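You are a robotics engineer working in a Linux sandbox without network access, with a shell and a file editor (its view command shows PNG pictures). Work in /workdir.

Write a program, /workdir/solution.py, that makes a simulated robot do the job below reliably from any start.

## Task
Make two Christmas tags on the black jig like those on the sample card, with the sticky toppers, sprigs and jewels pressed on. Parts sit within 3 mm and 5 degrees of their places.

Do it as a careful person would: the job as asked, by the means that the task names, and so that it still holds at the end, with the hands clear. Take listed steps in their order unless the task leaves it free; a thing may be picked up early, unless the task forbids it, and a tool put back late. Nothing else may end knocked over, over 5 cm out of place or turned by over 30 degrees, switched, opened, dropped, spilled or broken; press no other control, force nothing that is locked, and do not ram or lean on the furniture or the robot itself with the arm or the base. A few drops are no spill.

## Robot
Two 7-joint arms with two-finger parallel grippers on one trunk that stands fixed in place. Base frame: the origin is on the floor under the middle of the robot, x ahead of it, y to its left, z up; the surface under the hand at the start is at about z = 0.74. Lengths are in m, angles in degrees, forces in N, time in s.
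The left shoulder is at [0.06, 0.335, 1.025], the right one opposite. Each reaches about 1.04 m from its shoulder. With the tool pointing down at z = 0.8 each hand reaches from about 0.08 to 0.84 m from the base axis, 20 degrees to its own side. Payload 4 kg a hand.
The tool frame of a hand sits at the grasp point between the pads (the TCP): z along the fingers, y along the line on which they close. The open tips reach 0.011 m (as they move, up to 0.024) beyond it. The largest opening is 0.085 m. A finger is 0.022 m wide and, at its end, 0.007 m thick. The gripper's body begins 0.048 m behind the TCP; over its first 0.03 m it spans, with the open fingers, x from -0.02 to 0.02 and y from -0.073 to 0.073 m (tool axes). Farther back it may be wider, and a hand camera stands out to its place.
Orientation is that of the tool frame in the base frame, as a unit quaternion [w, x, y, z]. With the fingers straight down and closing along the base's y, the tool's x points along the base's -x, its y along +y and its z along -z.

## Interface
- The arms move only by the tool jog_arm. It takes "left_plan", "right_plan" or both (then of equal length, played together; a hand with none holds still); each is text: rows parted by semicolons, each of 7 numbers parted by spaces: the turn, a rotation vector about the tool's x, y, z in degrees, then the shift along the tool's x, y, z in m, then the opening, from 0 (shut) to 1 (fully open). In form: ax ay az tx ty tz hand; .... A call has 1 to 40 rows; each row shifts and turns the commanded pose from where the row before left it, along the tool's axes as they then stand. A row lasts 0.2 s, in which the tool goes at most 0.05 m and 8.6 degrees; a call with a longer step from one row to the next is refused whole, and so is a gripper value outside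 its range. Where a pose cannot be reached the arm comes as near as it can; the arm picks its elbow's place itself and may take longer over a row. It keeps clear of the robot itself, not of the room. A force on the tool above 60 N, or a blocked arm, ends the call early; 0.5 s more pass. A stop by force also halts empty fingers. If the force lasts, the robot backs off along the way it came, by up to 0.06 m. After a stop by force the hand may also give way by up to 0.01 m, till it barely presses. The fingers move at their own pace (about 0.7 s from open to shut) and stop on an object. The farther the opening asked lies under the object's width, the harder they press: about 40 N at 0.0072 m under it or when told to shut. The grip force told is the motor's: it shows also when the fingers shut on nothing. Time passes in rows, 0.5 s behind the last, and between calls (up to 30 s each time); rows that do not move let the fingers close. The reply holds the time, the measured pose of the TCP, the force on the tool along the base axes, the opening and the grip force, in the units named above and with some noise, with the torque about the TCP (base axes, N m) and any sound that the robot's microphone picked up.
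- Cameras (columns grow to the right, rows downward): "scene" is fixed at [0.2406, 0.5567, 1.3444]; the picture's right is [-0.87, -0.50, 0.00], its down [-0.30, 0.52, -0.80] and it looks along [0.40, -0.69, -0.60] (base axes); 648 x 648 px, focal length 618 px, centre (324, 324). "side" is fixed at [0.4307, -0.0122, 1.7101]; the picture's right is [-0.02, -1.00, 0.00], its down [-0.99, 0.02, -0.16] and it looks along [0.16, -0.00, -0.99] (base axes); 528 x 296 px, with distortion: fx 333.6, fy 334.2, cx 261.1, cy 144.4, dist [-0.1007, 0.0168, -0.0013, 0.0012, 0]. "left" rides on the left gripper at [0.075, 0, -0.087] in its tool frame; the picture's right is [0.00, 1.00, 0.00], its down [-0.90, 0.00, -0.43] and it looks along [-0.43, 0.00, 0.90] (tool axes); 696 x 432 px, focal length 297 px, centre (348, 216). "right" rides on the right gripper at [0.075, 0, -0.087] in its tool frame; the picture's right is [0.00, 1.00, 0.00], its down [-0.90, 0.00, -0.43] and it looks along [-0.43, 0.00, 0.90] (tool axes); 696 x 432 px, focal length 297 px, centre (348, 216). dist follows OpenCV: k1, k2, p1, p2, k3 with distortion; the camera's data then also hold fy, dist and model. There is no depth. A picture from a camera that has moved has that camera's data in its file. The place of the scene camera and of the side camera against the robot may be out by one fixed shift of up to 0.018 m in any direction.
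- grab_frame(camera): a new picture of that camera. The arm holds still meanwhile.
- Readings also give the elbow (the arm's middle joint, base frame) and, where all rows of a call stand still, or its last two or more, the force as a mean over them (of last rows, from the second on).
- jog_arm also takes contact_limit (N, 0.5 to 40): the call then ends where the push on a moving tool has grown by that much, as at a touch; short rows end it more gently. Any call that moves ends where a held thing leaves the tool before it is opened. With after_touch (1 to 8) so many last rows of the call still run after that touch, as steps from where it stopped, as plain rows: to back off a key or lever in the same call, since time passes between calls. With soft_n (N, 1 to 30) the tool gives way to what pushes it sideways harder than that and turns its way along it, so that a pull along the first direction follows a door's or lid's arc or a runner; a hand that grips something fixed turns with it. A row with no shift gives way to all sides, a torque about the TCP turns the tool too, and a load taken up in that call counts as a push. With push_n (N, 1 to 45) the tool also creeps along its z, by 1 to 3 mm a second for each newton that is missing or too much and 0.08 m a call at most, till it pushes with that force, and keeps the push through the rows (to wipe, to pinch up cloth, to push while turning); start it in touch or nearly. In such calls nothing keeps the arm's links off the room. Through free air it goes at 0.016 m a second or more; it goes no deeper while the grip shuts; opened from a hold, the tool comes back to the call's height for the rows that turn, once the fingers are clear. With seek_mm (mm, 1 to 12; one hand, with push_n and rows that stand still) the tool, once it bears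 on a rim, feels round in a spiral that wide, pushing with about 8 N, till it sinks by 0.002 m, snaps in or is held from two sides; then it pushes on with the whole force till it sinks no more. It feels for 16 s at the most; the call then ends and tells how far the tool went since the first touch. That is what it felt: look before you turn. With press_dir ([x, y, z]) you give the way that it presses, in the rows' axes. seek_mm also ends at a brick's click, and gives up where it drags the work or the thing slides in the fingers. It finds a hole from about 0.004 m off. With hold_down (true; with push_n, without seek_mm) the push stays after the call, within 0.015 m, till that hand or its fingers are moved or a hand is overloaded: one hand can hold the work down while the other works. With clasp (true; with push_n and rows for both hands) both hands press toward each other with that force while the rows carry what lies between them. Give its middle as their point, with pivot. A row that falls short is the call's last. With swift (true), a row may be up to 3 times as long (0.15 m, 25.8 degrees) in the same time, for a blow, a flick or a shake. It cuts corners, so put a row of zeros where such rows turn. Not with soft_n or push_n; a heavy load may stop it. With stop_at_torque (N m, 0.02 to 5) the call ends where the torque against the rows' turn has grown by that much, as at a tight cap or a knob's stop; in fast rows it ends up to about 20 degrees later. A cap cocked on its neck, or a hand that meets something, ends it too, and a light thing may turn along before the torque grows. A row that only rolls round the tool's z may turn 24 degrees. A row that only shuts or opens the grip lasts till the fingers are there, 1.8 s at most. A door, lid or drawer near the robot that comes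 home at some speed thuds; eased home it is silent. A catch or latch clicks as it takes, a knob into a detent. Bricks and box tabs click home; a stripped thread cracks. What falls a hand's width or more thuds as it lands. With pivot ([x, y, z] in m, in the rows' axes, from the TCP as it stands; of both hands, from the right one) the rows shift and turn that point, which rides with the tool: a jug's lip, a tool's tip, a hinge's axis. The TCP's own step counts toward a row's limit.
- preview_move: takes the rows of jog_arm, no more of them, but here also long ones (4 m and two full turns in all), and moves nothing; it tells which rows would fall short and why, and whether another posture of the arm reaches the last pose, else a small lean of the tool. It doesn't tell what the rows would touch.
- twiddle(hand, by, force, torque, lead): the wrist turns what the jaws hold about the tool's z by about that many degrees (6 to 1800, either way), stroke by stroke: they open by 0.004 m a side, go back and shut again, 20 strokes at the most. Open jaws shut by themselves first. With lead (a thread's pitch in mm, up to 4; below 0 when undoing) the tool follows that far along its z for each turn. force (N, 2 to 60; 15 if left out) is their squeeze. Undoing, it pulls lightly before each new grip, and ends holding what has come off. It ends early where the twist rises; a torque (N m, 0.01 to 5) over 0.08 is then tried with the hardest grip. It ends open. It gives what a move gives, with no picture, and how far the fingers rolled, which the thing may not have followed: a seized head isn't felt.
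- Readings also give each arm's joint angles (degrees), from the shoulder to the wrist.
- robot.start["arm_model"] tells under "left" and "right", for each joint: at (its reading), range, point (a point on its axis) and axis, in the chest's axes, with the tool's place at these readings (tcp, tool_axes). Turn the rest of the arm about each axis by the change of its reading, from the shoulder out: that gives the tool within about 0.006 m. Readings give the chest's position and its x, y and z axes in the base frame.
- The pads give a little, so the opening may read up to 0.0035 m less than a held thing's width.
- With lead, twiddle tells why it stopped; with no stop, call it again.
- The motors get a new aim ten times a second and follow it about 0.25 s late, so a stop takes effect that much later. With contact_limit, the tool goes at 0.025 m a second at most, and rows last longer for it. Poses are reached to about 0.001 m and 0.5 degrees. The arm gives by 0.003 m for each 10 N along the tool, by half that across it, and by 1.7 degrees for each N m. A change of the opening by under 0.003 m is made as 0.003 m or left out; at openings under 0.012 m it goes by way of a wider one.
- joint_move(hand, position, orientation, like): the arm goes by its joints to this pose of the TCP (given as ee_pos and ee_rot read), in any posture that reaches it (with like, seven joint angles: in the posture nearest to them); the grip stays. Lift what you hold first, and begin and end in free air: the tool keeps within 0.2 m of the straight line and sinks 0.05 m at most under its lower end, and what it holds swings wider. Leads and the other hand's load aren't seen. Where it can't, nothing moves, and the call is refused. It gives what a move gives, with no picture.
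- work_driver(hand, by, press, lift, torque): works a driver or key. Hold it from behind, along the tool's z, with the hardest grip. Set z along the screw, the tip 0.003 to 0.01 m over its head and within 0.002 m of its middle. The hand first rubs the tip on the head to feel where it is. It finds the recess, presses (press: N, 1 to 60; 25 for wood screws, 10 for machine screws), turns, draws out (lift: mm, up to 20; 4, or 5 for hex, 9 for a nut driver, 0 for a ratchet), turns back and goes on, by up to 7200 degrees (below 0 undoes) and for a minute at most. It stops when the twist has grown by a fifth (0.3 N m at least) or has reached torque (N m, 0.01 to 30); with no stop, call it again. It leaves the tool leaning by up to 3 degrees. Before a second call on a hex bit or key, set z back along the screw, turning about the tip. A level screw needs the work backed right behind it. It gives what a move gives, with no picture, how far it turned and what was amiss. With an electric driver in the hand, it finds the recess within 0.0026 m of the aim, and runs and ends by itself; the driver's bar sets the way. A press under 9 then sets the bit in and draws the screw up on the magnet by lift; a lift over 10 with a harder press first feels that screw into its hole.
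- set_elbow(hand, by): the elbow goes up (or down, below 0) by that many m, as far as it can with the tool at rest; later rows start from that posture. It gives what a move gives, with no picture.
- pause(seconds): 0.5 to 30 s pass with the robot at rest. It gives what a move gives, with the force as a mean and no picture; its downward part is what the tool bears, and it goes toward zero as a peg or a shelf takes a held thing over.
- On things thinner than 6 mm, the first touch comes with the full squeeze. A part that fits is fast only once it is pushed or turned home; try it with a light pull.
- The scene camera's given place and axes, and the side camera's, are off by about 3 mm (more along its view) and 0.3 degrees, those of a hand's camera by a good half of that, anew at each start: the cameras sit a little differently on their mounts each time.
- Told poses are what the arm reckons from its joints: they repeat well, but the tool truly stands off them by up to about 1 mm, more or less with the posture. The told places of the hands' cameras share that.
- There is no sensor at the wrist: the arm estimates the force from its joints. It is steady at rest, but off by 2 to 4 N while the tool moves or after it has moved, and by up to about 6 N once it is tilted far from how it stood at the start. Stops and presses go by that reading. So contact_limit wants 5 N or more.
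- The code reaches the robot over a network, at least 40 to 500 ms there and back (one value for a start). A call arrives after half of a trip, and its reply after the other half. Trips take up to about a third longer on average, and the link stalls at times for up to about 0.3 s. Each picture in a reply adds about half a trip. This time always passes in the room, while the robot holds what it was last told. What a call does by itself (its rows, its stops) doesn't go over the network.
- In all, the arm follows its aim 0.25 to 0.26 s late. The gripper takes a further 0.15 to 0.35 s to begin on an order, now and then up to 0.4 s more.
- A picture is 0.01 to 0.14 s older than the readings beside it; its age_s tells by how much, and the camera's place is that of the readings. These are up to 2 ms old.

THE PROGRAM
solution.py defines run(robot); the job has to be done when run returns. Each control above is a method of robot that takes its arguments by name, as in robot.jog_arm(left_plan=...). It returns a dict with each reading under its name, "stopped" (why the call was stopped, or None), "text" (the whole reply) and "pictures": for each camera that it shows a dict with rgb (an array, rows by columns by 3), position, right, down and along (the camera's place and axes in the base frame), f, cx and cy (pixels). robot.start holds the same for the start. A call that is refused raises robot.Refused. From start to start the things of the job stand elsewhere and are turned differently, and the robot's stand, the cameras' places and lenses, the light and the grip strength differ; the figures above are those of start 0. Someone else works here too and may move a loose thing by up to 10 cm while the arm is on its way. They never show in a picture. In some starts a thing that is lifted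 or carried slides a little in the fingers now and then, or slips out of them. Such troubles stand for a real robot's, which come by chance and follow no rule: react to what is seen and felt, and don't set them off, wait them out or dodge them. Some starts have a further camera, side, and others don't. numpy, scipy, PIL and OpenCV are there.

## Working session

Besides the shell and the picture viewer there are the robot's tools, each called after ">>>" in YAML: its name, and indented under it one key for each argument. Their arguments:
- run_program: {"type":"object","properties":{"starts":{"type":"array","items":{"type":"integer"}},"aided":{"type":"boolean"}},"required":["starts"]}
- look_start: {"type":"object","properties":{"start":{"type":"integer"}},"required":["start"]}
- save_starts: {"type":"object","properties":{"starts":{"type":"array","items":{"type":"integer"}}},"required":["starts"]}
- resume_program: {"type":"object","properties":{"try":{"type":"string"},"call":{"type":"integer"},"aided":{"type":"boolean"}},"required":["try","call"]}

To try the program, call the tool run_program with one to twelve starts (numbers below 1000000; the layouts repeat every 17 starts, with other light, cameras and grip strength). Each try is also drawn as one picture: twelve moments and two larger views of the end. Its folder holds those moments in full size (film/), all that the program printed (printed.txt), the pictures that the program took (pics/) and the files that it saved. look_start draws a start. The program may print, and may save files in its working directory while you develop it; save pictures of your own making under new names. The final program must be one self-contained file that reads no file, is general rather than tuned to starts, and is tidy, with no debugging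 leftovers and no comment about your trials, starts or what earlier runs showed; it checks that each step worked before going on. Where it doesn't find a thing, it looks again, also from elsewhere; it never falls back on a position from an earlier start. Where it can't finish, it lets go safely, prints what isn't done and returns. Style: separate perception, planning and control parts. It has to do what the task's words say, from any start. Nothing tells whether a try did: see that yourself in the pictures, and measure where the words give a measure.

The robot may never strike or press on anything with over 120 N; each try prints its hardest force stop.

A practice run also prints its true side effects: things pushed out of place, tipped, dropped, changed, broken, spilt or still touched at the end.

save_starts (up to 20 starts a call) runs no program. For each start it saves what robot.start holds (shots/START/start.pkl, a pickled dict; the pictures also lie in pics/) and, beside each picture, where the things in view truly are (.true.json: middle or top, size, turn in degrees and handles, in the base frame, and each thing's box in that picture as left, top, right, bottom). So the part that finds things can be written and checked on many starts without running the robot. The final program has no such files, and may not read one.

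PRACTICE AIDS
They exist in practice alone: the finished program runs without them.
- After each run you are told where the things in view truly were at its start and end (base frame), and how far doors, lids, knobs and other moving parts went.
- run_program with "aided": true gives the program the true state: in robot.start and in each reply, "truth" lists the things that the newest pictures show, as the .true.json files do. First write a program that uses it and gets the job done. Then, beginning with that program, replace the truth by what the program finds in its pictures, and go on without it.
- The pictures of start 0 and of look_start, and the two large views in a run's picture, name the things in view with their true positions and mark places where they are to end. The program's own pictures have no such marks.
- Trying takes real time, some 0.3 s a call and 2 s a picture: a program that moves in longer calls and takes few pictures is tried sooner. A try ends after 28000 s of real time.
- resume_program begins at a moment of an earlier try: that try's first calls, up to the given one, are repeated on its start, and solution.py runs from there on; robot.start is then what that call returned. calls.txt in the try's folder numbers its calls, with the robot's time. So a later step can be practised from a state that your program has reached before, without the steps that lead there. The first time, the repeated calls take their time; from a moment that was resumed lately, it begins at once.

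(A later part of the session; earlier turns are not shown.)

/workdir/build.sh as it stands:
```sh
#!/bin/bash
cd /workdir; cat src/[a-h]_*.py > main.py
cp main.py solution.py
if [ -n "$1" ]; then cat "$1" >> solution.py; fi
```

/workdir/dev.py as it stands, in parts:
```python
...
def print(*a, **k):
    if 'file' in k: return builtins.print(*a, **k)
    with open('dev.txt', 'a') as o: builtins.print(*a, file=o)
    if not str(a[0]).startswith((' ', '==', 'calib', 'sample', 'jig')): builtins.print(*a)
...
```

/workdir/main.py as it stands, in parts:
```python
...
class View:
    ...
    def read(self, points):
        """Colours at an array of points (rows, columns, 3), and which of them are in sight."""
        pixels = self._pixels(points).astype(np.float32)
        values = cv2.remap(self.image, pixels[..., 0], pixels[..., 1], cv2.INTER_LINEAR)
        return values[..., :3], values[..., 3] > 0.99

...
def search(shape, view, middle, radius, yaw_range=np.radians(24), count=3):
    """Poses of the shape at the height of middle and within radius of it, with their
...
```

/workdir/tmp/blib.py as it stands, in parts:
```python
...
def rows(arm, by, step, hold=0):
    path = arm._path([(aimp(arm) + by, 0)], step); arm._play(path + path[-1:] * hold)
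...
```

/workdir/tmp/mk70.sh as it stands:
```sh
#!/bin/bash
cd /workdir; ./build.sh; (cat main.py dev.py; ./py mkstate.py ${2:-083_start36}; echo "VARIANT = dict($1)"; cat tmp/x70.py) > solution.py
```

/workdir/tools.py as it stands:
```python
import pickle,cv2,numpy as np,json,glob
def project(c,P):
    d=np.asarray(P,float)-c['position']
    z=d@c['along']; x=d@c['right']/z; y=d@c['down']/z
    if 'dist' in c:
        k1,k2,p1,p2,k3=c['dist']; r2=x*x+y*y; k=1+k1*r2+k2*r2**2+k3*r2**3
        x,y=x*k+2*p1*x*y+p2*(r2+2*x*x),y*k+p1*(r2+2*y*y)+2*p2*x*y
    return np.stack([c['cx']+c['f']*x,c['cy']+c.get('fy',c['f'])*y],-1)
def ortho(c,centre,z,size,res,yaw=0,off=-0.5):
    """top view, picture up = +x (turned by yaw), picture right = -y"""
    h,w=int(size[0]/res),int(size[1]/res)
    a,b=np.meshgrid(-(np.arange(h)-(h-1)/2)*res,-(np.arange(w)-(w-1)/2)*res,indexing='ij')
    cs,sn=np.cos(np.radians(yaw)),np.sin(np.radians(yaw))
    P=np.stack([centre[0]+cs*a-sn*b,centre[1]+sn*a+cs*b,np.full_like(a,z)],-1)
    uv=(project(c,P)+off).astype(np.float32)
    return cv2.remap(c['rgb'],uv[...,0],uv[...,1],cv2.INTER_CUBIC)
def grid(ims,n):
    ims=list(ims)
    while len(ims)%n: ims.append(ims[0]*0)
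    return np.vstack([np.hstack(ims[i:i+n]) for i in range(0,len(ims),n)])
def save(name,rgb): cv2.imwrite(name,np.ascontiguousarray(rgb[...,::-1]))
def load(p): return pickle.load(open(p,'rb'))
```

```bash
cd /workdir; ./py tmp/jstat.py | tail -5; grep -n "^==\|CLING\|: it \|: the \|press F" runs/088_start59/dev.txt | sed 's/ on the rainbow tag//; s/ on the burgundy tag//' | cut -c1-130 | sed -n 8,110p
```

```text
084 jewel presses 3 cling 0 w 11.2 F 4.2 bond ok 3 lost 0 | other presses 1 cling 0 ok 1 lost 0
085 jewel presses 35 cling 2 w 0.0 F 5.3 bond ok 30 lost 0 | other presses 3 cling 0 ok 10 lost 0
086 jewel presses 81 cling 21 w 8.8 F 7.4 bond ok 36 lost 0 | other presses 8 cling 0 ok 12 lost 0
087 jewel presses 38 cling 5 w 0.0 F 5.3 bond ok 30 lost 0 | other presses 3 cling 0 ok 10 lost 0
088 jewel presses 82 cling 29 w 0.0 F 5.3 bond ok 31 lost 1 | other presses 32 cling 2 ok 27 lost 3
63:== fir sprig LAY 1 (653.8 -29.9 758.0 8.2) t 312.6 cpu 70 call 172
82:fir sprig: it was not found within reach
83:== fir sprig LAY 4 (653.8 -29.9 758.0 8.1) t 671.5 cpu 508 call 226
99:fir sprig: it was not found within reach
100:== fir sprig LAY 7 (654.0 -30.0 758.0 8.1) t 1017.6 cpu 878 call 272
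116:fir sprig: it was not found within reach
117:== white topper LAY 0 (619.1 -33.4 758.0 0.2) t 1370.8 cpu 1271 call 319
131:== gold jewel LAY 0 (656.0 -104.1 758.0 0.4) t 1450.3 cpu 1281 call 352
143:== gold jewel LAY 0 (584.2 -112.6 758.0 0.3) t 1495.1 cpu 1293 call 378
155:== gold jewel LAY 0 (596.0 -135.8 758.0 0.4) t 1533.6 cpu 1303 call 402
167:== silver jewel LAY 0 (593.3 -50.2 758.0 -0.5) t 1573.1 cpu 1315 call 424
179:== silver jewel PRESS 0 (593.2 -49.8 758.0 -0.4) t 1625.6 cpu 1325 call 457
181:   press F [ 0.8 -1.3  5.4] calls 1 dz -0.4 (601.1 -52.9 788.1 -15.5) pitch -0 w 0.0 call 466
182:silver jewel CLING followed v133 0.75 TRUE 593 -50 z761 yaw 109 tilt 5
183:   press F [-1.1  1.5  8. ] calls 1 dz -0.4 (601.1 -52.8 788.1 -15.5) pitch -0 w 0.0 call 471
184:silver jewel CLING followed v135 0.75 TRUE 595 -50 z761 yaw 111 tilt 15
185:   press F [0.3 1.6 9.2] calls 1 dz -0.1 (601.5 -52.7 788.4 -15.6) pitch -0 w 0.0 call 477
186:silver jewel CLING followed v137 0.75 TRUE 594 -50 z762 yaw 109 tilt 6
187:   press F [-0.5 -0.3  8.6] calls 1 dz -0.4 (601.6 -52.7 788.1 -15.6) pitch -0 w 0.0 call 482
188:silver jewel CLING followed v139 0.88 TRUE 594 -50 z761 yaw 109 tilt 5
189:   press F [-0.8  0.1  8.1] calls 1 dz -0.3 (602.1 -52.4 788.2 -15.4) pitch -0 w 0.0 call 488
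192:silver jewel: it clung to the fingers
193:== silver jewel PRESS 1 (593.2 -49.8 758.0 -0.4) t 1675.7 cpu 1326 call 495
197:   press F [ 0.8 -1.9  5.6] calls 2 dz -0.3 (602.4 -52.8 788.2 -14.8) pitch -0 w 0.0 call 505
198:silver jewel CLING followed v146 0.62 TRUE 595 -50 z761 yaw 110 tilt 5
199:   press F [0.3 0.8 7.6] calls 1 dz -0.3 (603.5 -53.0 788.2 -14.8) pitch -0 w 0.0 call 510
200:silver jewel CLING followed v148 0.88 TRUE 597 -50 z761 yaw 110 tilt 15
201:   press F [-0.6 -1.9  8.1] calls 1 dz -0.2 (603.6 -52.8 788.3 -14.7) pitch -0 w 0.0 call 516
202:silver jewel CLING followed v150 0.75 TRUE 596 -50 z762 yaw 109 tilt 6
203:   press F [-0.4  0.9  8.1] calls 1 dz -0.2 (603.8 -52.7 788.3 -14.7) pitch -0 w 0.0 call 521
204:silver jewel CLING followed v152 0.50,0.00 TRUE 595 -50 z762 yaw 104 tilt 1
206:   press F [0.4 0.6 7.2] calls 1 dz -0.3 (603.2 -53.0 788.2 -14.8) pitch -0 w 0.0 call 529
207:silver jewel CLING followed v155 0.38,0.00 TRUE 596 -51 z760 yaw 103 tilt 24
209:   press F [2.2 0.9 7.3] calls 1 dz -0.3 (603.5 -52.9 788.2 -14.7) pitch -0 w 0.0 call 537
212:silver jewel: it clung to the fingers
213:== silver jewel PRESS 2 (593.9 -50.3 758.0 0.3) t 1742.8 cpu 1328 call 544
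219:   press F [-0.3 -0.5  5.7] calls 1 dz -0.1 (603.7 -52.8 788.4 -15.5) pitch -0 w 0.0 call 554
220:silver jewel CLING followed v164 0.75 TRUE 595 -50 z761 yaw 103 tilt 5
221:   press F [-0.6 -0.5  7.4] calls 1 dz -0.3 (605.1 -53.1 788.2 -15.5) pitch -0 w 0.0 call 559
224:silver jewel: it clung to the fingers
225:== silver jewel PRESS 3 (592.4 -50.1 758.0 -0.3) t 1773.5 cpu 1328 call 566
244:== silver jewel PRESS 3 (593.2 -50.1 758.0 0.0) t 1838.9 cpu 1339 call 605
248:   press F [-0.6  0.   4.3] calls 1 dz -0.2 (600.7 -52.8 788.3 -14.9) pitch -0 w 0.0 call 613
249:silver jewel CLING followed v181 0.88 TRUE 594 -50 z762 yaw 140 tilt 6
250:   press F [-1.3  1.9  7.3] calls 1 dz -0.4 (600.6 -52.8 788.1 -14.9) pitch -0 w 0.0 call 618
253:silver jewel: it clung to the fingers
254:== silver jewel PRESS 4 (593.2 -50.1 758.0 0.1) t 1863.6 cpu 1339 call 625
258:   press F [-0.3 -1.6  4.3] calls 1 dz -0.2 (600.5 -52.5 788.3 -14.7) pitch -0 w 0.0 call 636
259:silver jewel CLING followed v188 0.88 TRUE 593 -50 z761 yaw 140 tilt 5
260:   press F [-1.6  1.   8.3] calls 1 dz -0.4 (600.6 -52.7 788.1 -15.2) pitch -0 w 0.0 call 641
261:silver jewel CLING followed v190 0.88 TRUE 595 -51 z760 yaw 141 tilt 15
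262:   press F [ 0.7 -0.4  8.9] calls 1 dz -0.3 (601.4 -52.6 788.2 -15.3) pitch -0 w 0.0 call 647
263:silver jewel CLING followed v192 0.75 TRUE 594 -50 z761 yaw 140 tilt 5
264:   press F [1.4 1.5 8.4] calls 1 dz -0.4 (601.3 -52.9 788.1 -15.3) pitch -0 w 0.0 call 652
265:silver jewel CLING followed v194 0.88 TRUE 594 -50 z762 yaw 140 tilt 6
266:   press F [0.1 0.2 7.2] calls 1 dz -0.4 (601.6 -52.7 788.1 -15.3) pitch -0 w 0.0 call 658
269:silver jewel: it clung to the fingers
270:== silver jewel PRESS 5 (593.2 -50.0 758.0 -0.0) t 1914.7 cpu 1341 call 665
274:   press F [-3.9  1.5  6.2] calls 1 dz 0.0 (602.2 -53.0 788.5 -14.4) pitch -0 w 0.0 call 673
275:silver jewel CLING followed v201 0.62 TRUE 594 -51 z761 yaw 141 tilt 5
276:   press F [0.4 1.6 7.9] calls 1 dz -0.4 (604.1 -53.5 788.1 -14.9) pitch -0 w 0.0 call 678
277:silver jewel CLING followed v203 0.62 TRUE 597 -51 z761 yaw 139 tilt 15
278:   press F [ 1.7 -0.9  7.4] calls 1 dz -0.1 (603.9 -53.7 788.4 -14.7) pitch -0 w 0.0 call 684
279:silver jewel CLING followed v205 0.75 TRUE 597 -51 z762 yaw 138 tilt 4
280:   press F [-0.7  0.7  7.8] calls 1 dz -0.3 (604.3 -53.8 788.2 -14.7) pitch -0 w 0.0 call 689
281:silver jewel CLING followed v207 0.62 TRUE 597 -51 z762 yaw 139 tilt 5
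282:   press F [-1.9  0.5  8.1] calls 1 dz -0.4 (604.4 -53.6 788.1 -14.8) pitch -0 w 0.0 call 695
283:silver jewel CLING followed v209 0.75 TRUE 597 -51 z761 yaw 139 tilt 5
284:   press F [-1.9  0.7  8.1] calls 1 dz -0.1 (604.5 -53.7 788.4 -14.9) pitch -0 w 0.0 call 701
285:silver jewel CLING followed v211 0.62 TRUE 596 -50 z761 yaw 140 tilt 5
286:   press F [0.  1.2 7.1] calls 1 dz -0.4 (604.0 -53.5 788.1 -14.9) pitch -0 w 0.0 call 707
287:silver jewel CLING followed v213 0.75 TRUE 596 -51 z761 yaw 140 tilt 5
288:   press F [-0.6  0.5  8.5] calls 1 dz -0.3 (604.2 -53.8 788.2 -14.9) pitch -0 w 0.0 call 712
289:silver jewel CLING followed v215 0.75 TRUE 596 -51 z761 yaw 140 tilt 5
290:   press F [0.1 0.4 7.6] calls 1 dz -0.2 (603.8 -53.7 788.3 -14.6) pitch -0 w 0.0 call 718
291:silver jewel CLING followed v217 0.62 TRUE 597 -50 z761 yaw 139 tilt 2
292:   press F [-2.1  0.4  8.9] calls 1 dz -0.2 (604.3 -53.7 788.3 -14.9) pitch -0 w 0.0 call 724
293:silver jewel CLING followed v219 0.75 TRUE 596 -50 z762 yaw 138 tilt 3
294:   press F [-0.8  1.   7.2] calls 1 dz -0.3 (604.1 -54.0 788.2 -14.9) pitch -0 w 0.0 call 729
295:silver jewel CLING followed v221 0.88 TRUE 597 -50 z761 yaw 138 tilt 3
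296:   press F [-0.9  1.1  8.2] calls 1 dz -0.1 (604.2 -54.1 788.4 -14.6) pitch -0 w 0.0 call 735
297:silver jewel CLING followed v223 0.62 TRUE 596 -51 z761 yaw 135 tilt 2
298:   press F [-2.3  0.7  7.5] calls 1 dz -0.3 (602.5 -52.9 788.2 -14.7) pitch -0 w 0.0 call 742
301:silver jewel: it clung to the fingers
302:== silver jewel PRESS 6 (594.2 -50.3 758.0 0.4) t 2033.7 cpu 1343 call 749
308:   press F [-1.5  1.3  5.1] calls 1 dz -0.2 (602.0 -54.2 788.3 -30.1) pitch -0 w 0.0 call 759
309:silver jewel CLING followed v231 0.50,0.38 TRUE 595 -49 z761 yaw 133 tilt 6
311:   press F [-0.2 -0.1  7.3] calls 1 dz -0.3 (601.9 -54.1 788.2 -30.1) pitch -0 w 0.0 call 766
312:silver jewel CLING followed v234 0.62 TRUE 595 -49 z761 yaw 135 tilt 15
313:   press F [ 0.1 -1.5  7.6] calls 1 dz -0.4 (602.0 -54.3 788.1 -30.3) pitch -0 w 0.0 call 772
314:silver jewel CLING followed v236 0.62 TRUE 595 -49 z761 yaw 135 tilt 5
315:   press F [0.4 1.4 7.8] calls 1 dz -0.4 (601.5 -54.0 788.1 -30.3) pitch -0 w 0.0 call 777
316:silver jewel CLING followed v238 0.62 TRUE 595 -50 z762 yaw 135 tilt 6
317:   press F [ 0.8 -1.   8. ] calls 1 dz -0.3 (602.2 -54.0 788.2 -30.0) pitch -0 w 0.0 call 783
320:silver jewel: it clung to the fingers
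321:== silver jewel PRESS 7 (592.6 -50.1 758.0 -0.1) t 2092.0 cpu 1344 call 790
327:   press F [ 0.4 -0.2  5. ] calls 1 dz -0.2 (602.9 -54.5 788.3 -29.5) pitch -0 w 0.0 call 803
334:== white topper PRESS 0 (619.7 -32.3 758.0 0.4) t 2123.7 cpu 1345 call 813
336:white topper: it is not seen where it was laid
337:== white topper PRESS 1 (619.7 -32.3 758.0 0.4) t 2130.7 cpu 1346 call 817
378:white topper: it would not go down in its place
380:== white topper LAY 2 (619.6 -33.3 758.0 0.3) t 2282.2 cpu 1380 call 914
421:white topper: it would not go down in its place
```

```bash
cd /workdir && rm -r src && cp -r tmp/src_v11 src && ./build.sh && sed -n 1,8p runs/088_start59/dev.txt | cut -c1-200; sed -n 52,130p runs/088_start59/dev.txt | cut -c1-190; cat dv.py
```

```text
jig (624.0 -74.9 740.0 0.1)
sample card (784.7 -75.8 740.0 0.3)
      touch (to 760.0) (624.4 -118.2 779.8 0.3) [1.3, -0.4, 0.9]
      touch (to 774.0) (624.1 -118.5 780.2 0.3) [1.4, 1.7, 0.4]
      track v3 jig rel (0.2 -1.0 0.0 -0.1) abs (624.2 -75.9 740.0 0.1) q 0.99 
      track v4 jig rel (2.1 0.6 0.0 -0.0) abs (626.1 -74.3 740.0 0.1) q 0.99 
calib right h 0.2 mount [-0.1  0.8 -1.9] gains [0.99 1.   1.01] jig (625.5 -75.1 740.0 0.1) t 33.9
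sample v7 gold t(-4.2 0.2 -1.0) gold j(31.2 14.1 0.0) gold j(-40.8 6.2 0.0) gold j(-28.7 -17.0 0.0)
      track v35 rainbow tag rel (-1.2 -0.8 0.0 0.1) abs (623.2 -33.5 756.0 0.2) q 0.98 freez 0.0 TRUE 624 -32 z756 yaw 0 tilt 0
      held v35 slide (0.3 -0.2 0.0 -0.4) abs (582.9 -25.7 757.1 0.6) q 0.58 TRUE 584 -25 z758 yaw 1 tilt 0
      track v36 rainbow tag rel (-0.9 -0.6 0.0 0.1) abs (623.5 -33.3 756.0 0.2) q 0.98 freez 0.4 TRUE 624 -32 z756 yaw 0 tilt 0
      track v36 berry sprig rel (0.6 -0.4 0.0 0.4) abs (582.7 -25.6 758.0 0.8) q 0.94 TRUE 583 -25 z758 yaw 1 tilt 0
== fir sprig on the rainbow tag LAY 0 (653.8 -29.9 758.0 8.2) t 279.9 cpu 60 call 154
      tri (744.5 56.7 761.4 -2.7) q ['0.77', '0.82']
   approach v39 (744.3 56.4 762.0 -2.6) -> (743.7 56.7 762.0 -2.5) grip (-0.4 0.0 25.3 0.0) pitch 6 spin 0 off 0.0 gap 3.5 TRUE 745 58 z762 yaw -3 tilt 0
   grasp True call 169 want 32.8 got 33.5 force 19.4 at (743.1 56.9 787.5 -2.3)
   seized clear 1.2 pitch 6
      STOP call 170 t=310.1 [0.654, -0.0293, 0.7944] stopped in row 10 (left hand): the held thing left the tool; the commanded pose is now the measured 
fir sprig on the rainbow tag: it slipped from the fingers
== fir sprig on the rainbow tag LAY 1 (653.8 -29.9 758.0 8.2) t 312.6 cpu 70 call 172
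      track v40 rainbow tag rel (-0.9 -0.4 0.0 0.0) abs (623.5 -33.1 756.0 0.1) q 0.99 freez 0.4 TRUE 624 -32 z756 yaw 0 tilt 0
      track v40 fir sprig rel (-2.2 -2.5 0.0 -8.8) abs (652.0 -32.5 758.0 -0.7) q -0.13 TRUE 635 -36 z753 yaw 14 tilt 90
      track v41 rainbow tag rel (-0.7 -0.8 0.0 0.1) abs (623.8 -33.4 756.0 0.2) q 0.97 freez 0.4 TRUE 624 -32 z756 yaw 0 tilt 0
      track v41 fir sprig rel (5.7 -3.2 0.0 4.7) abs (660.1 -32.4 758.0 12.9) q -0.21 TRUE 635 -36 z753 yaw 14 tilt 90
      track v42 rainbow tag rel (-1.0 -0.4 0.0 0.0) abs (623.4 -33.0 756.0 0.1) q 0.99 freez 0.7 TRUE 624 -32 z756 yaw 0 tilt 0
      track v42 fir sprig rel (-1.7 -1.7 0.0 -10.5) abs (652.2 -31.6 758.0 -2.4) q -0.13 TRUE 635 -36 z753 yaw 14 tilt 90
      track v43 rainbow tag rel (-0.9 -0.6 0.0 -0.0) abs (623.5 -33.2 756.0 0.1) q 0.98 freez 0.5 TRUE 624 -32 z756 yaw 0 tilt 0
      track v43 fir sprig rel (1.1 -3.1 0.0 -10.3) abs (655.3 -32.8 758.0 -2.2) q -0.17 TRUE 635 -36 z753 yaw 14 tilt 90
   inspect False call 180
      locate v47 Printed (653.7 24.0 739.9 83.4) tilt -13 2 q 0.34 0.31 0.34 side True TRUE 635 -36 z753 yaw 14 tilt 90
      locate v47 Blank (651.9 22.0 742.4 78.8) tilt -1 14 q 0.02 0.08 0.01 side True TRUE 635 -36 z753 yaw 14 tilt 90
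   examine v47 (621.5 23.5 740.0 81.9) -> None
      locate v55 Printed (678.0 -81.0 743.4 -179.6) tilt 17 1 q 0.30 0.26 0.35 side True TRUE 635 -36 z753 yaw 14 tilt 90
      locate v55 Blank (653.1 -54.4 754.8 -80.5) tilt 8 26 q 0.00 0.00 0.00 side True TRUE 635 -36 z753 yaw 14 tilt 90
   examine v55 (667.3 -77.3 740.0 179.6) -> None
      locate v60 Printed (632.0 -188.4 773.3 -80.8) tilt 39 -4 q 0.35 0.25 0.31 side True TRUE 635 -36 z753 yaw 14 tilt 90
      locate v60 Blank (609.1 -157.3 745.7 -76.6) tilt -6 20 q 0.06 0.13 0.03 side True TRUE 635 -36 z753 yaw 14 tilt 90
   examine v60 (618.5 -183.4 762.0 -89.3) -> None
fir sprig on the rainbow tag: it was not found within reach
== fir sprig on the rainbow tag LAY 4 (653.8 -29.9 758.0 8.1) t 671.5 cpu 508 call 226
      track v62 rainbow tag rel (-0.7 -0.3 0.0 0.0) abs (623.8 -33.0 756.0 0.1) q 0.98 freez 0.3 TRUE 624 -32 z756 yaw 0 tilt 0
      track v62 fir sprig rel (-2.2 -2.8 0.0 -11.8) abs (652.3 -32.7 758.0 -3.7) q -0.12 TRUE 635 -36 z753 yaw 14 tilt 90
      track v63 rainbow tag rel (-0.8 -0.9 0.0 -0.1) abs (623.6 -33.5 756.0 0.0) q 0.97 freez -0.1 TRUE 624 -32 z756 yaw 0 tilt 0
      track v63 fir sprig rel (5.4 -3.0 0.0 3.2) abs (659.7 -32.5 758.0 11.2) q -0.19 TRUE 635 -36 z753 yaw 14 tilt 90
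      track v64 rainbow tag rel (-1.0 -0.2 0.0 0.1) abs (623.4 -32.9 756.0 0.2) q 0.99 freez 0.4 TRUE 624 -32 z756 yaw 0 tilt 0
      track v64 fir sprig rel (-1.0 5.2 0.0 -7.5) abs (651.9 -24.5 758.0 0.7) q -0.10 TRUE 635 -36 z753 yaw 14 tilt 90
      track v65 rainbow tag rel (-0.8 -0.7 0.0 -0.0) abs (623.7 -33.3 756.0 0.1) q 0.98 freez 0.2 TRUE 624 -32 z756 yaw 0 tilt 0
      track v65 fir sprig rel (0.8 -3.2 0.0 -10.9) abs (655.2 -33.0 758.0 -2.9) q -0.19 TRUE 635 -36 z753 yaw 14 tilt 90
   inspect False call 235
      locate v74 Printed (651.9 24.3 739.8 83.3) tilt -43 6 q 0.30 0.33 0.30 side True TRUE 635 -36 z753 yaw 14 tilt 90
      locate v74 Blank (642.5 21.9 741.8 79.0) tilt -1 14 q 0.02 0.06 0.02 side True TRUE 635 -36 z753 yaw 14 tilt 90
   examine v74 (614.7 22.8 740.0 90.8) -> None
      locate v79 Printed (630.8 -189.0 772.6 -80.5) tilt 37 -5 q 0.33 0.23 0.31 side True TRUE 635 -36 z753 yaw 14 tilt 90
      locate v79 Blank (608.7 -157.4 746.0 -78.1) tilt -5 25 q 0.07 0.09 0.05 side True TRUE 635 -36 z753 yaw 14 tilt 90
   examine v79 (618.9 -183.6 762.0 -90.1) -> None
fir sprig on the rainbow tag: it was not found within reach
== fir sprig on the rainbow tag LAY 7 (654.0 -30.0 758.0 8.1) t 1017.6 cpu 878 call 272
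      track v81 rainbow tag rel (-0.8 -0.5 0.0 0.0) abs (623.6 -33.2 756.0 0.2) q 0.99 freez 0.7 TRUE 624 -32 z756 yaw 0 tilt 0
      track v81 fir sprig rel (-2.1 -2.9 0.0 -11.8) abs (652.2 -32.9 758.0 -3.6) q -0.10 TRUE 635 -36 z753 yaw 14 tilt 90
      track v82 rainbow tag rel (-0.8 -0.7 0.0 0.1) abs (623.6 -33.4 756.0 0.2) q 0.97 freez 0.1 TRUE 624 -32 z756 yaw 0 tilt 0
      track v82 fir sprig rel (5.3 -3.2 0.0 3.2) abs (659.6 -32.4 758.0 11.4) q -0.20 TRUE 635 -36 z753 yaw 14 tilt 90
      track v83 rainbow tag rel (-0.9 -0.3 0.0 0.0) abs (623.5 -33.0 756.0 0.1) q 0.99 freez 0.5 TRUE 624 -32 z756 yaw 0 tilt 0
      track v83 fir sprig rel (-0.3 6.2 0.0 4.3) abs (652.6 -23.5 758.0 12.4) q -0.08 TRUE 635 -36 z753 yaw 14 tilt 90
      track v84 rainbow tag rel (-0.7 -0.7 0.0 0.0) abs (623.7 -33.3 756.0 0.1) q 0.97 freez 0.2 TRUE 624 -32 z756 yaw 0 tilt 0
      track v84 fir sprig rel (0.8 -3.1 0.0 -10.7) abs (655.2 -32.9 758.0 -2.6) q -0.17 TRUE 635 -36 z753 yaw 14 tilt 90
   inspect False call 282
      locate v90 Printed (649.9 23.8 739.2 82.0) tilt -31 3 q 0.31 0.35 0.29 side True TRUE 635 -36 z753 yaw 14 tilt 90
      locate v90 Blank (642.4 21.7 741.4 79.2) tilt -1 10 q 0.02 0.05 0.03 side True TRUE 635 -36 z753 yaw 14 tilt 90
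   examine v90 (617.1 25.0 751.0 81.2) -> None
      locate v98 Printed (626.7 -188.6 781.9 -77.0) tilt 42 -10 q 0.34 0.20 0.29 side True TRUE 635 -36 z753 yaw 14 tilt 90
      locate v98 Blank (628.2 -159.1 742.7 88.3) tilt 32 -6 q 0.10 0.06 0.01 side True TRUE 635 -36 z753 yaw 14 tilt 90
   examine v98 (616.5 -183.1 762.0 -90.1) -> None
fir sprig on the rainbow tag: it was not found within reach
== white topper on the rainbow tag LAY 0 (619.1 -33.4 758.0 0.2) t 1370.8 cpu 1271 call 319
      tri (561.0 104.6 762.2 -2.9) q ['0.86', '0.72']
   approach v102 (561.8 103.7 762.0 -2.9) -> (561.1 104.7 762.0 -2.9) grip (10.0 -4.1 23.5 0.0) pitch 0 spin 0 off 0.0 gap 3.5 TRUE 562 105 z762 yaw -3 tilt 0
   grasp True call 332 want 40.1 got 40.3 force 19.4 at (571.0 99.9 785.9 -3.2)
   seized clear 1.5 pitch 0
      track v103 rainbow tag rel (-0.3 -0.5 0.0 0.0) abs (624.2 -33.1 756.0 0.2) q 0.99 freez 0.0 TRUE 625 -33 z756 yaw 0 tilt 0
      held v103 slide (0.6 0.1 0.0 -0.5) abs (621.4 -33.8 772.8 -0.2) q 0.51 TRUE 622 -33 z773 yaw 0 tilt 1
      touch (to 775.9) (629.5 -37.8 782.6 0.2) [0.6, -2.2, 0.7]
      track v104 rainbow tag rel (0.5 0.1 0.0 -0.5) abs (624.9 -32.6 756.0 -0.4) q 0.95 freez -0.2 TRUE 626 -32 z756 yaw 0 tilt 0
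      held v104 slide (-3.3 0.5 -0.7 -11.6) abs (616.0 -33.1 758.0 -11.0) q 0.12 TRUE 623 -32 z756 yaw 0 tilt 31
      track v105 rainbow tag rel (0.3 0.2 0.0 -0.5) abs (624.8 -32.4 756.0 -0.4) q 0.98 freez 0.3 TRUE 625 -31 z756 yaw 0 tilt 0
      track v105 white topper rel (0.6 0.4 0.0 -3.3) abs (620.8 -32.0 758.0 -3.7) q 0.89 TRUE 620 -31 z763 yaw -3 tilt 0
      track v106 rainbow tag rel (0.1 0.2 0.0 -0.6) abs (624.6 -32.4 756.0 -0.5) q 0.94 freez 0.2 TRUE 625 -31 z756 yaw 0 tilt 0
      track v106 white topper rel (-0.9 2.7 0.0 -3.3) abs (619.1 -29.7 758.0 -3.8) q 0.74 TRUE 620 -31 z763 yaw -3 tilt 0
import sys,glob,pickle; sys.path.insert(0,'/workdir')
from main import *
import tools as T
def raw(run,n):
    f=glob.glob(f'/workdir/runs/{run}*/v{n:03d}_*.pkl')[0] if isinstance(n,int) else n
    d=pickle.load(open(f,'rb')); d['picture']['rgb']=cv2.imdecode(d['picture']['rgb'],1); return d
def view(run,n,mount=None):
    d=raw(run,n); v=View(d['picture'],d['tool'],d['width'],d['mount'] if mount is None else mount,d.get('gains',np.ones(3))); v.d=d; return v
def fmt(p): return '(%.1f %.1f %.1f %.1f)'%(*(np.array(p[:3])*1e3),np.degrees(p[3]))
def gam(im,g=0.7): return (255*(np.clip(im,0,255)/255)**g).astype(np.uint8)
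def crop(v,c,z,r=0.02,n=300):
    t=np.linspace(r,-r,n); x,y=np.meshgrid(c[0]+t,c[1]+t,indexing='ij')
    rgb,seen=v.read(np.dstack([x,y,np.full_like(x,z)])); rgb=gam(rgb); rgb[~seen]//=2; return np.ascontiguousarray(rgb)
def show(ims,n,name='tmp/m.png'): T.save('/workdir/'+name,T.grid(ims,n))

NAMES={'berry sprig': 'berry', 'fir sprig': 'fir sprig', 'white topper': 'white joy', 'gold topper': 'gold joy', 'silver jewel': 'silver jewel', 'gold jewel': 'gold jewel', 'rainbow tag': 'thick rainbow', 'burgundy tag': 'thick burgundy'}
SH={s.name:s for s in LOOSE_SHAPES}
def files(run,who=''): return sorted(glob.glob(f'/workdir/runs/{run}*/v???_{who}*.pkl'))
def shape_of(d): return SH[d['task'].split(' on ')[0]]
def trues(d,shape):
    return [(np.r_[t['centre'][:2],t['centre'][2]-shape.height/2,np.radians(t['yaw']+90)],t) for t in d['truth'] or [] if NAMES[shape.name] in t['name']]
def nearest(d,shape,p):
    c=trues(d,shape); return min(c,key=lambda t:apart(t[0],p)) if c else (None,None)
```

```bash
cd /workdir && tmp/mk70.sh "cycles=10"
```

```text
(no output)
```

>>> resume_program:
  try: "083_start36"
  call: 424
  aided: true

```text
start 36: the program ran to its end; ended at 3043 s after 1680 calls; force stops 0; side effects: none; picture: runs/089_start36/film.png
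truly, at the start (base frame, m): thick rainbow tag middle [0.664, 0.131, 0.763], turned -98.0 degrees; white joy topper middle [0.511, 0.12, 0.765], turned -98.0 degrees; fir sprig middle [0.688, 0.055, 0.765], turned -98.0 degrees; berry sprig middle [0.633, 0.062, 0.765], turned -98.0 degrees; silver jewel middle [0.579, 0.07, 0.765], turned -98.0 degrees; thick burgundy tag middle [0.717, -0.294, 0.763], turned -89.0 degrees; gold joy topper middle [0.567, -0.263, 0.765], turned -89.0 degrees; gold jewel middle [0.751, -0.221, 0.765], turned -89.0 degrees; gold jewel middle [0.696, -0.222, 0.765], turned -89.0 degrees; gold jewel middle [0.641, -0.222, 0.765], turned -89.0 degrees; burgundy trimmings board middle [0.652, -0.262, 0.751], turned -89.0 degrees; letter s block middle [0.545, -0.39, 0.752], turned -85.0 degrees; letter x block middle [0.625, -0.39, 0.752], turned -93.0 degrees; letter r block middle [0.545, -0.455, 0.752], turned -88.0 degrees; letter e block middle [0.705, -0.39, 0.752], turned -95.0 degrees; red wedge middle [0.625, -0.455, 0.75], turned -90.0 degrees
truly, at the end (base frame, m): thick rainbow tag middle [0.574, -0.031, 0.757], turned -90.0 degrees; white joy topper middle [0.57, -0.032, 0.76], turned -90.0 degrees; fir sprig middle [0.605, -0.029, 0.76], turned -82.0 degrees; berry sprig middle [0.534, -0.023, 0.761], turned -89.0 degrees; silver jewel middle [0.543, -0.05, 0.761], turned 15.0 degrees; thick burgundy tag middle [0.574, -0.118, 0.757], turned -90.0 degrees; gold joy topper middle [0.571, -0.118, 0.76], turned -90.0 degrees; gold jewel middle [0.604, -0.105, 0.761], turned -90.0 degrees; gold jewel middle [0.499, -0.12, 0.746], turned -174.0 degrees; gold jewel middle [0.524, -0.009, 0.762], turned -121.0 degrees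; sample card middle [0.735, -0.075, 0.745], turned -90.0 degrees; burgundy trimmings board middle [0.652, -0.264, 0.751], turned -89.0 degrees; rainbow trimmings board middle [0.595, 0.108, 0.751], turned -99.0 degrees; letter x block middle [0.625, -0.39, 0.752], turned -93.0 degrees; letter s block middle [0.545, -0.39, 0.752], turned -85.0 degrees; red album page middle [0.559, 0.28, 0.757], turned -90.0 degrees
765 yaw 0 tilt 1
gold jewel on the burgundy tag it clung to the fingers
board (650.8 -265.1 740.0 0.6)
gold jewel CLING followed v224 1.00 TRUE 607 -104 z766 yaw 1 tilt 0
gold jewel on the burgundy tag it clung to the fingers
BONDS tilt 70 gold t ok, gold j LOST, gold j ok, gold j LOST
gold jewel CLING followed v256 0.88 TRUE 607 -103 z765 yaw 1 tilt 0
gold jewel on the burgundy tag it clung to the fingers
gold jewel CLING followed v265 0.88 TRUE 608 -104 z765 yaw 0 tilt 0
gold jewel on the burgundy tag it clung to the fingers
gold jewel on the burgundy tag it is not in its place
BONDS tilt 70 gold t ok, gold j ok
BONDS tilt 70 gold t ok, gold j ok
gold jewel CLING followed v301 0.88 TRUE 608 -104 z765 yaw 0 tilt 0
gold jewel on the burgundy tag it clung to the fingers
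BONDS tilt 70 gold t ok, gold j ok
gold jewel on the burgundy tag it is not in its place
board (651.0 -265.3 740.0 0.6)
gold jewel CLING followed v345 0.88 TRUE 607 -105 z765 yaw 0 tilt 0
gold jewel on the burgundy tag it clung to the fingers
gold jewel CLING followed v353 0.88 TRUE 608 -105 z765 yaw -1 tilt 0
gold jewel on the burgundy tag it clung to the fingers
gold jewel CLING followed v362 1.00 TRUE 607 -104 z764 yaw -1 tilt 1
gold jewel on the burgundy tag it clung to the fingers
board (651.0 -265.2 740.0 0.7)
gold jewel CLING followed v380 0.88 TRUE 606 -104 z766 yaw 0 tilt 0
gold jewel on the burgundy tag it clung to the fingers
gold jewel CLING followed v387 0.88 TRUE 607 -104 z765 yaw 0 tilt 0
gold jewel on the burgundy tag it clung to the fingers
gold jewel CLING followed v394 0.88 TRUE 607 -104 z765 yaw 0 tilt 1
gold jewel on the burgundy tag it clung to the fingers
gold jewel CLING followed v401 0.88 TRUE 607 -105 z766 yaw 0 tilt 0
gold jewel CLING followed v403 -0.25,0.62 TRUE 606 -105 z762 yaw 0 tilt 3
gold jewel on the burgundy tag it clung to the fingers
gold jewel CLING followed v410 0.88 TRUE 605 -104 z765 yaw 0 tilt 0
gold jewel on the burgundy tag it clung to the fingers
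gold jewel CLING followed v417 0.88 TRUE 605 -105 z765 yaw 1 tilt 0
gold jewel on the burgundy tag it clung to the fingers
BONDS tilt 70 gold t ok, gold j ok
BONDS tilt 70 gold t ok, gold j ok
gold jewel CLING followed v435 0.88 TRUE 606 -105 z765 yaw 0 tilt 0
gold jewel on the burgundy tag it clung to the fingers
BONDS tilt 70 gold t ok, gold j ok
gold jewel CLING followed v453 0.88 TRUE 607 -105 z765 yaw 0 tilt 0
gold jewel on the burgundy tag it clung to the fingers
BONDS tilt 70 gold t ok, gold j ok
```

```bash
cd /workdir; cat > tmp/ps.sh <<'EOF'
#!/bin/bash
d=${1:-$(ls -d /workdir/runs/* | tail -1)}; echo $d
grep "press F\|followed\|BONDS\|felt" $d/dev.txt | sed 's/calls/c/; s/pitch//; s/followed//; s/press F//; s/(.*)//; s/call [0-9]*//; s/TRUE//; s/  */ /g' | awk '/^ \[/{printf "%s", $0; next} {print}' | cut -c1-130
EOF
chmod +x tmp/ps.sh; tmp/ps.sh
```

```text
/workdir/runs/089_start36
 [-0.3 -0.8 5.2] c 2 dz -2.4 -0 w 11.5  v3 0.00,-0.12 546 -135 z758 yaw 0 tilt 0
 [0.7 0.1 4.4] c 2 dz -1.8 -0 w 10.8  v8 -0.12,-0.12 606 -103 z758 yaw 1 tilt 0
 [1.2 0.3 6.1] c 3 dz -2.4 -0 w 11.5  v13 0.00,0.00 534 -112 z758 yaw 1 tilt 0
 [0.4 0.1 5.2] c 1 dz -0.7 -0 w 0.0  v18 0.00,0.00 571 -118 z758 yaw 0 tilt 0
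BONDS tilt 70 gold t ok, gold j ok, gold j ok, gold j ok
 [0.7 1.8 5.3] c 2 dz -2.4 -0 w 11.2  v24 -0.12,-0.12 545 -136 z758 yaw 0 tilt 0
 [0.7 0. 5.7] c 3 dz -2.5 -0 w 11.5  v31 0.12,0.00 606 -103 z758 yaw 0 tilt 0
 [1.1 0.1 4.4] c 2 dz -2.1 -0 w 11.2  v38 0.00,0.00 534 -112 z758 yaw 0 tilt 0
BONDS tilt 70 gold t ok, gold j ok, gold j ok, gold j ok
 [1.2 0.3 4.2] c 2 dz -2.4 -0 w 11.2  v46 0.25,0.12 545 -135 z758 yaw 0 tilt 0
 [1.2 0.7 5.4] c 2 dz -2.4 -0 w 11.2 gold jewel CLING v51 0.88 606 -101 z765 yaw 1 tilt 1
 [-0.7 1.1 8.8] c 1 dz -0.6 -0 w 0.0  v53 -0.25,0.00 606 -101 z758 yaw 0 tilt 0
 [1.3 0.5 5. ] c 1 dz -2.3 -0 w 11.2  v57 0.00,0.00 545 -135 z758 yaw 0 tilt 0
 [-0.1 -1.1 4.8] c 2 dz -2.0 -0 w 11.2 gold jewel CLING v64 1.25 607 -101 z767 yaw 0 tilt 0
 [ 1.1 -0.5 8.8] c 1 dz -1.0 -0 w 0.0  v66 -0.25,0.00 608 -100 z758 yaw 2 tilt 0
 [1.6 0. 4.2] c 1 dz -2.2 -0 w 11.2  v70 0.00,0.00 545 -135 z758 yaw 1 tilt 0
 [1.9 0.5 5. ] c 2 dz -2.4 -0 w 11.2  v85 0.12,0.00 545 -134 z758 yaw 0 tilt 0
 [1.4 0.9 5.4] c 2 dz -2.6 -0 w 11.5 gold jewel CLING v91 0.88 607 -105 z765 yaw -1 tilt 0
 [-1.2 -0.5 10.1] c 1 dz -0.8 -0 w 0.0  v93 -0.25,0.12 607 -105 z758 yaw -1 tilt 0
 [ 1.2 -0.4 4.8] c 2 dz -2.4 -0 w 11.2  v97 0.00,0.00 545 -135 z758 yaw -1 tilt 0
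 [-0.6 0. 5.7] c 3 dz -2.8 -0 w 11.5 gold jewel CLING v107 0.88 607 -105 z764 yaw -1 tilt 0
 [-1.6 -0.6 9.3] c 1 dz -0.9 -0 w 0.0  v109 -0.25,0.00 607 -105 z758 yaw 0 tilt 0
 [0. 1.1 5.5] c 2 dz -2.3 -0 w 11.2  v113 0.00,0.00 544 -135 z758 yaw 0 tilt 0
 [0.1 0.9 4.6] c 2 dz -2.5 -0 w 11.5 gold jewel CLING v123 0.88 608 -105 z764 yaw 0 tilt 0
 [-0.4 -0.3 9. ] c 1 dz -0.8 -0 w 0.0  v125 -0.25,0.00 607 -104 z758 yaw 0 tilt 0
 [1.6 0.4 5. ] c 2 dz -2.1 -0 w 11.2  v129 0.12,0.00 545 -136 z758 yaw 0 tilt 0
 [-0.6 -0.1 5.7] c 3 dz -2.7 -0 w 11.5 gold jewel CLING v139 0.88 607 -104 z765 yaw 0 tilt 0
 [-0.4 -0.5 8.7] c 1 dz -0.8 -0 w 0.0  v141 -0.25,0.00 606 -103 z758 yaw 0 tilt 0
 [0.5 0.4 4.6] c 2 dz -2.2 -0 w 11.2  v145 0.12,0.00 546 -135 z758 yaw 0 tilt 0
 [ 0.3 -0.3 5.4] c 2 dz -2.4 -0 w 11.2 gold jewel CLING v153 0.88 606 -103 z765 yaw 0 tilt 1
 [0.4 0.6 9.1] c 1 dz -0.6 -0 w 0.0  v155 -0.25,0.00 606 -103 z758 yaw 0 tilt 0
 [2.1 0.7 4.2] c 2 dz -2.1 -0 w 11.2  v159 0.12,0.12 547 -135 z758 yaw 0 tilt 0
 [1.5 0.1 5.3] c 2 dz -2.3 -0 w 11.2 gold jewel CLING v170 0.88 606 -102 z765 yaw 0 tilt 0
 [0.1 0.1 7.7] c 1 dz -0.7 -0 w 0.0  v172 -0.25,0.00 605 -101 z758 yaw 0 tilt 0
 [ 0.6 -0.6 4.4] c 1 dz -2.0 -0 w 11.2  v176 -0.12,-0.12 546 -135 z758 yaw 0 tilt 0
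 [0.4 1. 5.6] c 2 dz -2.3 -0 w 11.2 gold jewel CLING v194 0.88 547 -135 z765 yaw 0 tilt 1
 [ 0.4 -0.7 10.5] c 1 dz -0.9 -0 w 0.0  v196 -0.25,0.00 548 -134 z758 yaw -1 tilt 0
 [2.4 1.5 5.2] c 2 dz -2.3 -0 w 11.2  v214 0.00,-0.12 546 -135 z758 yaw 1 tilt 0
 [0.6 0.6 4.2] c 2 dz -2.7 -0 w 11.5 gold jewel CLING v224 1.00 607 -104 z766 yaw 1 tilt 0
 [-1.5 -0.6 10.4] c 1 dz -0.8 -0 w 0.0  v226 -0.25,0.12 606 -104 z758 yaw 1 tilt 0
 [0.4 0.7 6.2] c 2 dz -2.6 -0 w 11.2  v231 0.12,0.00 546 -134 z758 yaw 2 tilt 0
 [ 0.9 -0.4 4.2] c 1 dz -1.7 -0 w 10.8  v240 0.00,0.00 606 -103 z758 yaw 1 tilt 0
 [-1.8 0.8 5.3] c 2 dz -2.2 -0 w 11.2  v245 0.25,0.12 534 -112 z758 yaw 0 tilt 0
 [-1.2 -0.2 4.7] c 1 dz -0.8 -0 w 0.0  v250 -0.12,-0.12 571 -118 z758 yaw 0 tilt 0
BONDS tilt 70 gold t ok, gold j LOST, gold j ok, gold j LOST
 [1.3 1.1 5.4] c 3 dz -2.8 -0 w 11.5 gold jewel CLING v256 0.88 607 -103 z765 yaw 1 tilt 0
 [ 0.5 -0.8 9.2] c 1 dz -0.7 -0 w 0.0  v258 -0.25,0.00 607 -104 z758 yaw 0 tilt 0
 [1.2 0.2 4.7] c 2 dz -2.7 -0 w 11.5 gold jewel CLING v265 0.88 608 -104 z765 yaw 0 tilt 0
 [ 0.2 -0.3 8.6] c 1 dz -0.9 -0 w 0.0  v267 -0.25,0.00 608 -105 z758 yaw 0 tilt 0
 [-0.7 -0.5 5.6] c 2 dz -2.1 -0 w 11.2  v275 0.00,0.00 608 -105 z758 yaw 0 tilt 0
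 [0.8 0.2 4.3] c 1 dz -0.7 -0 w 0.0  v286 0.00,0.00 571 -119 z758 yaw 0 tilt 0
BONDS tilt 70 gold t ok, gold j ok
 [0.5 0.1 5.3] c 2 dz -1.8 -0 w 11.2  v294 0.00,0.00 608 -105 z758 yaw 0 tilt 0
BONDS tilt 70 gold t ok, gold j ok
 [1.4 0.5 4.6] c 2 dz -2.6 -0 w 11.5 gold jewel CLING v301 0.88 608 -104 z765 yaw 0 tilt 0
 [ 1.5 -0.2 9.1] c 1 dz -0.7 -0 w 0.0  v303 -0.25,0.00 608 -104 z758 yaw 0 tilt 0
 [1.1 0.6 4.2] c 1 dz -2.0 -0 w 10.8  v310 0.00,0.00 608 -105 z758 yaw 0 tilt 0
 [-0.1 -1.1 5.2] c 1 dz -0.5 -0 w 0.0  v317 0.00,0.00 571 -119 z758 yaw 0 tilt 0
BONDS tilt 70 gold t ok, gold j ok
 [0.4 0.5 4.4] c 1 dz -1.5 -0 w 10.8  v325 0.12,0.12 608 -105 z758 yaw 0 tilt 0
 [1.5 0.4 4.5] c 2 dz -2.7 -0 w 11.5 gold jewel CLING v345 0.88 607 -105 z765 yaw 0 tilt 0
 [-1. -0.9 9.3] c 1 dz -0.7 -0 w 0.0  v347 -0.25,0.12 608 -105 z758 yaw -1 tilt 0
 [1.3 0.8 5. ] c 2 dz -2.6 -0 w 11.5 gold jewel CLING v353 0.88 608 -105 z765 yaw -1 tilt 0
 [ 0.1 -0.7 9.7] c 1 dz -0.6 -0 w 0.0  v355 -0.25,0.00 607 -104 z758 yaw -1 tilt 0
 [1.5 1.4 4.2] c 2 dz -2.1 -0 w 11.2 gold jewel CLING v362 1.00 607 -104 z764 yaw -1 tilt 1
 [-0.9 0. 9.2] c 1 dz -0.9 -0 w 0.0  v364 -0.25,0.00 607 -103 z758 yaw -1 tilt 0
 [1.4 0.9 5.2] c 3 dz -2.5 -0 w 11.5 gold jewel CLING v380 0.88 606 -104 z766 yaw 0 tilt 0
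 [ 0.2 -0.8 8.2] c 1 dz -0.7 -0 w 0.0  v382 -0.25,0.00 606 -104 z758 yaw 0 tilt 0
 [ 0.1 -0.1 5.7] c 3 dz -2.7 -0 w 11.5 gold jewel CLING v387 0.88 607 -104 z765 yaw 0 tilt 0
 [-0.3 -0.4 9.1] c 1 dz -0.8 -0 w 0.0  v389 -0.25,0.00 606 -104 z758 yaw -1 tilt 0
 [0.7 0.6 6.5] c 3 dz -2.7 -0 w 11.5 gold jewel CLING v394 0.88 607 -104 z765 yaw 0 tilt 1
 [ 0.3 -0.1 8.8] c 2 dz -0.8 -0 w 0.0  v396 -0.25,0.00 606 -105 z758 yaw -1 tilt 0
 [-0.6 0. 5.7] c 3 dz -3.4 -0 w 11.5 gold jewel CLING v401 0.88 607 -105 z766 yaw 0 tilt 0
 [-0.5 0.4 9.6] c 1 dz -0.5 -0 w 0.0 gold jewel CLING v403 -0.25,0.62 606 -105 z762 yaw 0 tilt 3
 [0.6 0.3 7.6] c 1 dz -0.7 -0 w 0.0  v405 -0.25,-0.12 605 -105 z758 yaw 0 tilt 0
 [ 1.1 -0.2 4.4] c 2 dz -2.6 -0 w 11.5 gold jewel CLING v410 0.88 605 -104 z765 yaw 0 tilt 0
 [-0.7 -0.6 9.4] c 1 dz -0.6 -0 w 0.0  v412 -0.25,0.00 605 -105 z758 yaw 0 tilt 0
 [-0.1 -0.6 4.2] c 2 dz -2.9 -0 w 11.5 gold jewel CLING v417 0.88 605 -105 z765 yaw 1 tilt 0
 [-0.4 -0.1 9.4] c 1 dz -0.8 -0 w 0.0  v419 -0.25,0.00 605 -105 z758 yaw 0 tilt 0
 [1.3 0.6 5.8] c 2 dz -0.7 -0 w 0.0  v423 0.12,0.12 571 -119 z758 yaw 0 tilt 0
BONDS tilt 70 gold t ok, gold j ok
 [1.7 0.7 4.2] c 2 dz -1.4 -0 w 10.8  v429 -0.12,-0.12 605 -105 z758 yaw 0 tilt 0
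BONDS tilt 70 gold t ok, gold j ok
 [0.1 1.1 4.5] c 2 dz -2.4 -0 w 11.5 gold jewel CLING v435 0.88 606 -105 z765 yaw 0 tilt 0
 [-0.7 -0.9 9.5] c 1 dz -0.8 -0 w 0.0  v437 -0.25,0.00 605 -105 z758 yaw 0 tilt 0
 [ 1.4 -0.2 4.3] c 1 dz -1.6 -0 w 10.8  v442 0.00,0.00 605 -105 z758 yaw 0 tilt 0
 [-1.1 0.3 5.2] c 1 dz -0.5 -0 w 0.0  v447 0.00,0.00 571 -119 z758 yaw 0 tilt 0
BONDS tilt 70 gold t ok, gold j ok
 [1.1 0.8 4.5] c 2 dz -2.6 -0 w 11.5 gold jewel CLING v453 0.88 607 -105 z765 yaw 0 tilt 0
 [-0.1 -0.7 9.4] c 1 dz -0.9 -0 w 0.0  v455 -0.25,0.00 604 -104 z758 yaw 0 tilt 0
 [0.2 0.4 4.9] c 2 dz -1.8 -0 w 11.5  v461 -0.12,-0.12 603 -105 z758 yaw 0 tilt 0
 [ 0.4 -0.8 5.5] c 1 dz -0.7 -0 w 0.0  v468 0.00,0.00 571 -118 z758 yaw 1 tilt 0
BONDS tilt 70 gold t ok, gold j ok
```

```bash
cd /workdir && cat > tmp/kstat.py <<'EOF'
import glob,re,collections
import numpy as np
st=collections.defaultdict(lambda:[0,0]); rows=[]
for f in sorted(glob.glob('/workdir/runs/*/dev.txt')):
    r=f.split('/')[-2]; txt=open(f).read()
    if int(r[:3])<65: continue
    for b in txt.split('\n== ')[1:]:
        h=b.split('\n')[0]; name=h.split(' on ')[0]
        m=re.search(r'press F \[(.*?)\] calls (\d) dz (\S+) \((.*?)\) pitch (\S+) w (\S+).*\n(.*)',b)
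        if not m: continue
        t=re.search(r'TRUE (\S+) (\S+) z(\d+) yaw (\S+) tilt (\d+)',m[7])
        if not t: continue
        cl=int(t[3])>759 or int(t[5])>2
        key=(name,'pitch' if abs(float(m[5]))>0 else 'flat','shut' if float(m[6])<1 else 'open', r[:3] if 'jewel' in name and float(m[6])<1 else '')
        st[key][0]+=1; st[key][1]+=cl
        t0=re.findall(r'track v\d+ %s .*TRUE (\S+) (\S+) z(\d+) yaw (\S+)'%name,b[:m.start()])
        if 'jewel' in name and float(m[6])<1 and t0:
            p=np.array([float(x) for x in m[4].split()]); j=np.array([float(x) for x in t0[-1]]); a=np.radians(p[3]); d=j[:2]-p[:2]
            rows.append((r,cl,round(d@[np.cos(a),np.sin(a)],1),round(d@[-np.sin(a),np.cos(a)],1),round((j[3]-p[3])%36),round(p[3]),m[5],m[1]))
for k,v in sorted(st.items()): print(k,v)
for r in sorted([r for r in rows if r[0][:3] in('087','088')],key=lambda r:r[3]): print('C' if r[1] else '.',end='')
print()
for r in sorted([r for r in rows if r[0][:3] in('087','088')],key=lambda r:r[2]): print('C' if r[1] else '.',end='')
print()
for r in sorted([r for r in rows if r[0][:3] in('087','088')],key=lambda r:r[4]): print('C' if r[1] else '.',end='')
print()
for r in sorted([r for r in rows if r[0][:3] in('087','088')],key=lambda r:float(r[7].split()[2])): print('C' if r[1] else '.',end='')
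print(); x=np.array([r[2:4] for r in rows if r[0][:3] in ('087','088')]); print(np.percentile(x,[0,25,50,75,100],axis=0))
print([r for r in rows if r[0][:3]=='085' and r[1]])
EOF
./py tmp/kstat.py
```

```text
('berry sprig', 'flat', 'shut', '') [53, 6]
('fir sprig', 'flat', 'shut', '') [30, 3]
('fir sprig', 'pitch', 'shut', '') [28, 1]
('gold jewel', 'flat', 'open', '') [129, 36]
('gold jewel', 'flat', 'shut', '085') [35, 2]
('gold jewel', 'flat', 'shut', '087') [38, 5]
('gold jewel', 'flat', 'shut', '088') [58, 15]
('gold jewel', 'pitch', 'shut', '088') [2, 1]
('gold topper', 'flat', 'shut', '') [47, 1]
('silver jewel', 'flat', 'open', '') [40, 1]
('silver jewel', 'flat', 'shut', '088') [22, 12]
('white topper', 'flat', 'shut', '') [30, 0]
('white topper', 'pitch', 'shut', '') [7, 0]
C..C..C.............C..CC.....C....................C..C...CC.....C.....CC...C.....CCC.CC..CCCC.C.CCC.CC..C........C...C.
.........C..C.....C...C.C..C...............C.C.C...CCC......C.....C.C....C..C.........C..C......CC......CCC.C.CCCC.CCC.C
...............C.....C.CCCCCCC..C.CCCC.C.C...C.....CCC..C..........C..C..C......C.........C..C.CC.CC.......C........C...
......CCC.CC.C.C................C..........C.....C....CC.C.CC..C...CC.CC...CCC...CC.C.............C..CCC.........CC...C.
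[[-10.6    -1.4  ]
 [ -9.3    -0.025]
 [ -8.8     0.35 ]
 [ -8.375   0.8  ]
 [ -6.9     1.9  ]]
[('085_start36', True, np.float64(0.4), np.float64(1.0), 21, 16, '-0', '0.9 0.2 6.7'), ('085_start36', True, np.float64(-0.8), np.float64(1.1), 0, 0, '-0', ' 0.1 -0.4  4.7')]
```

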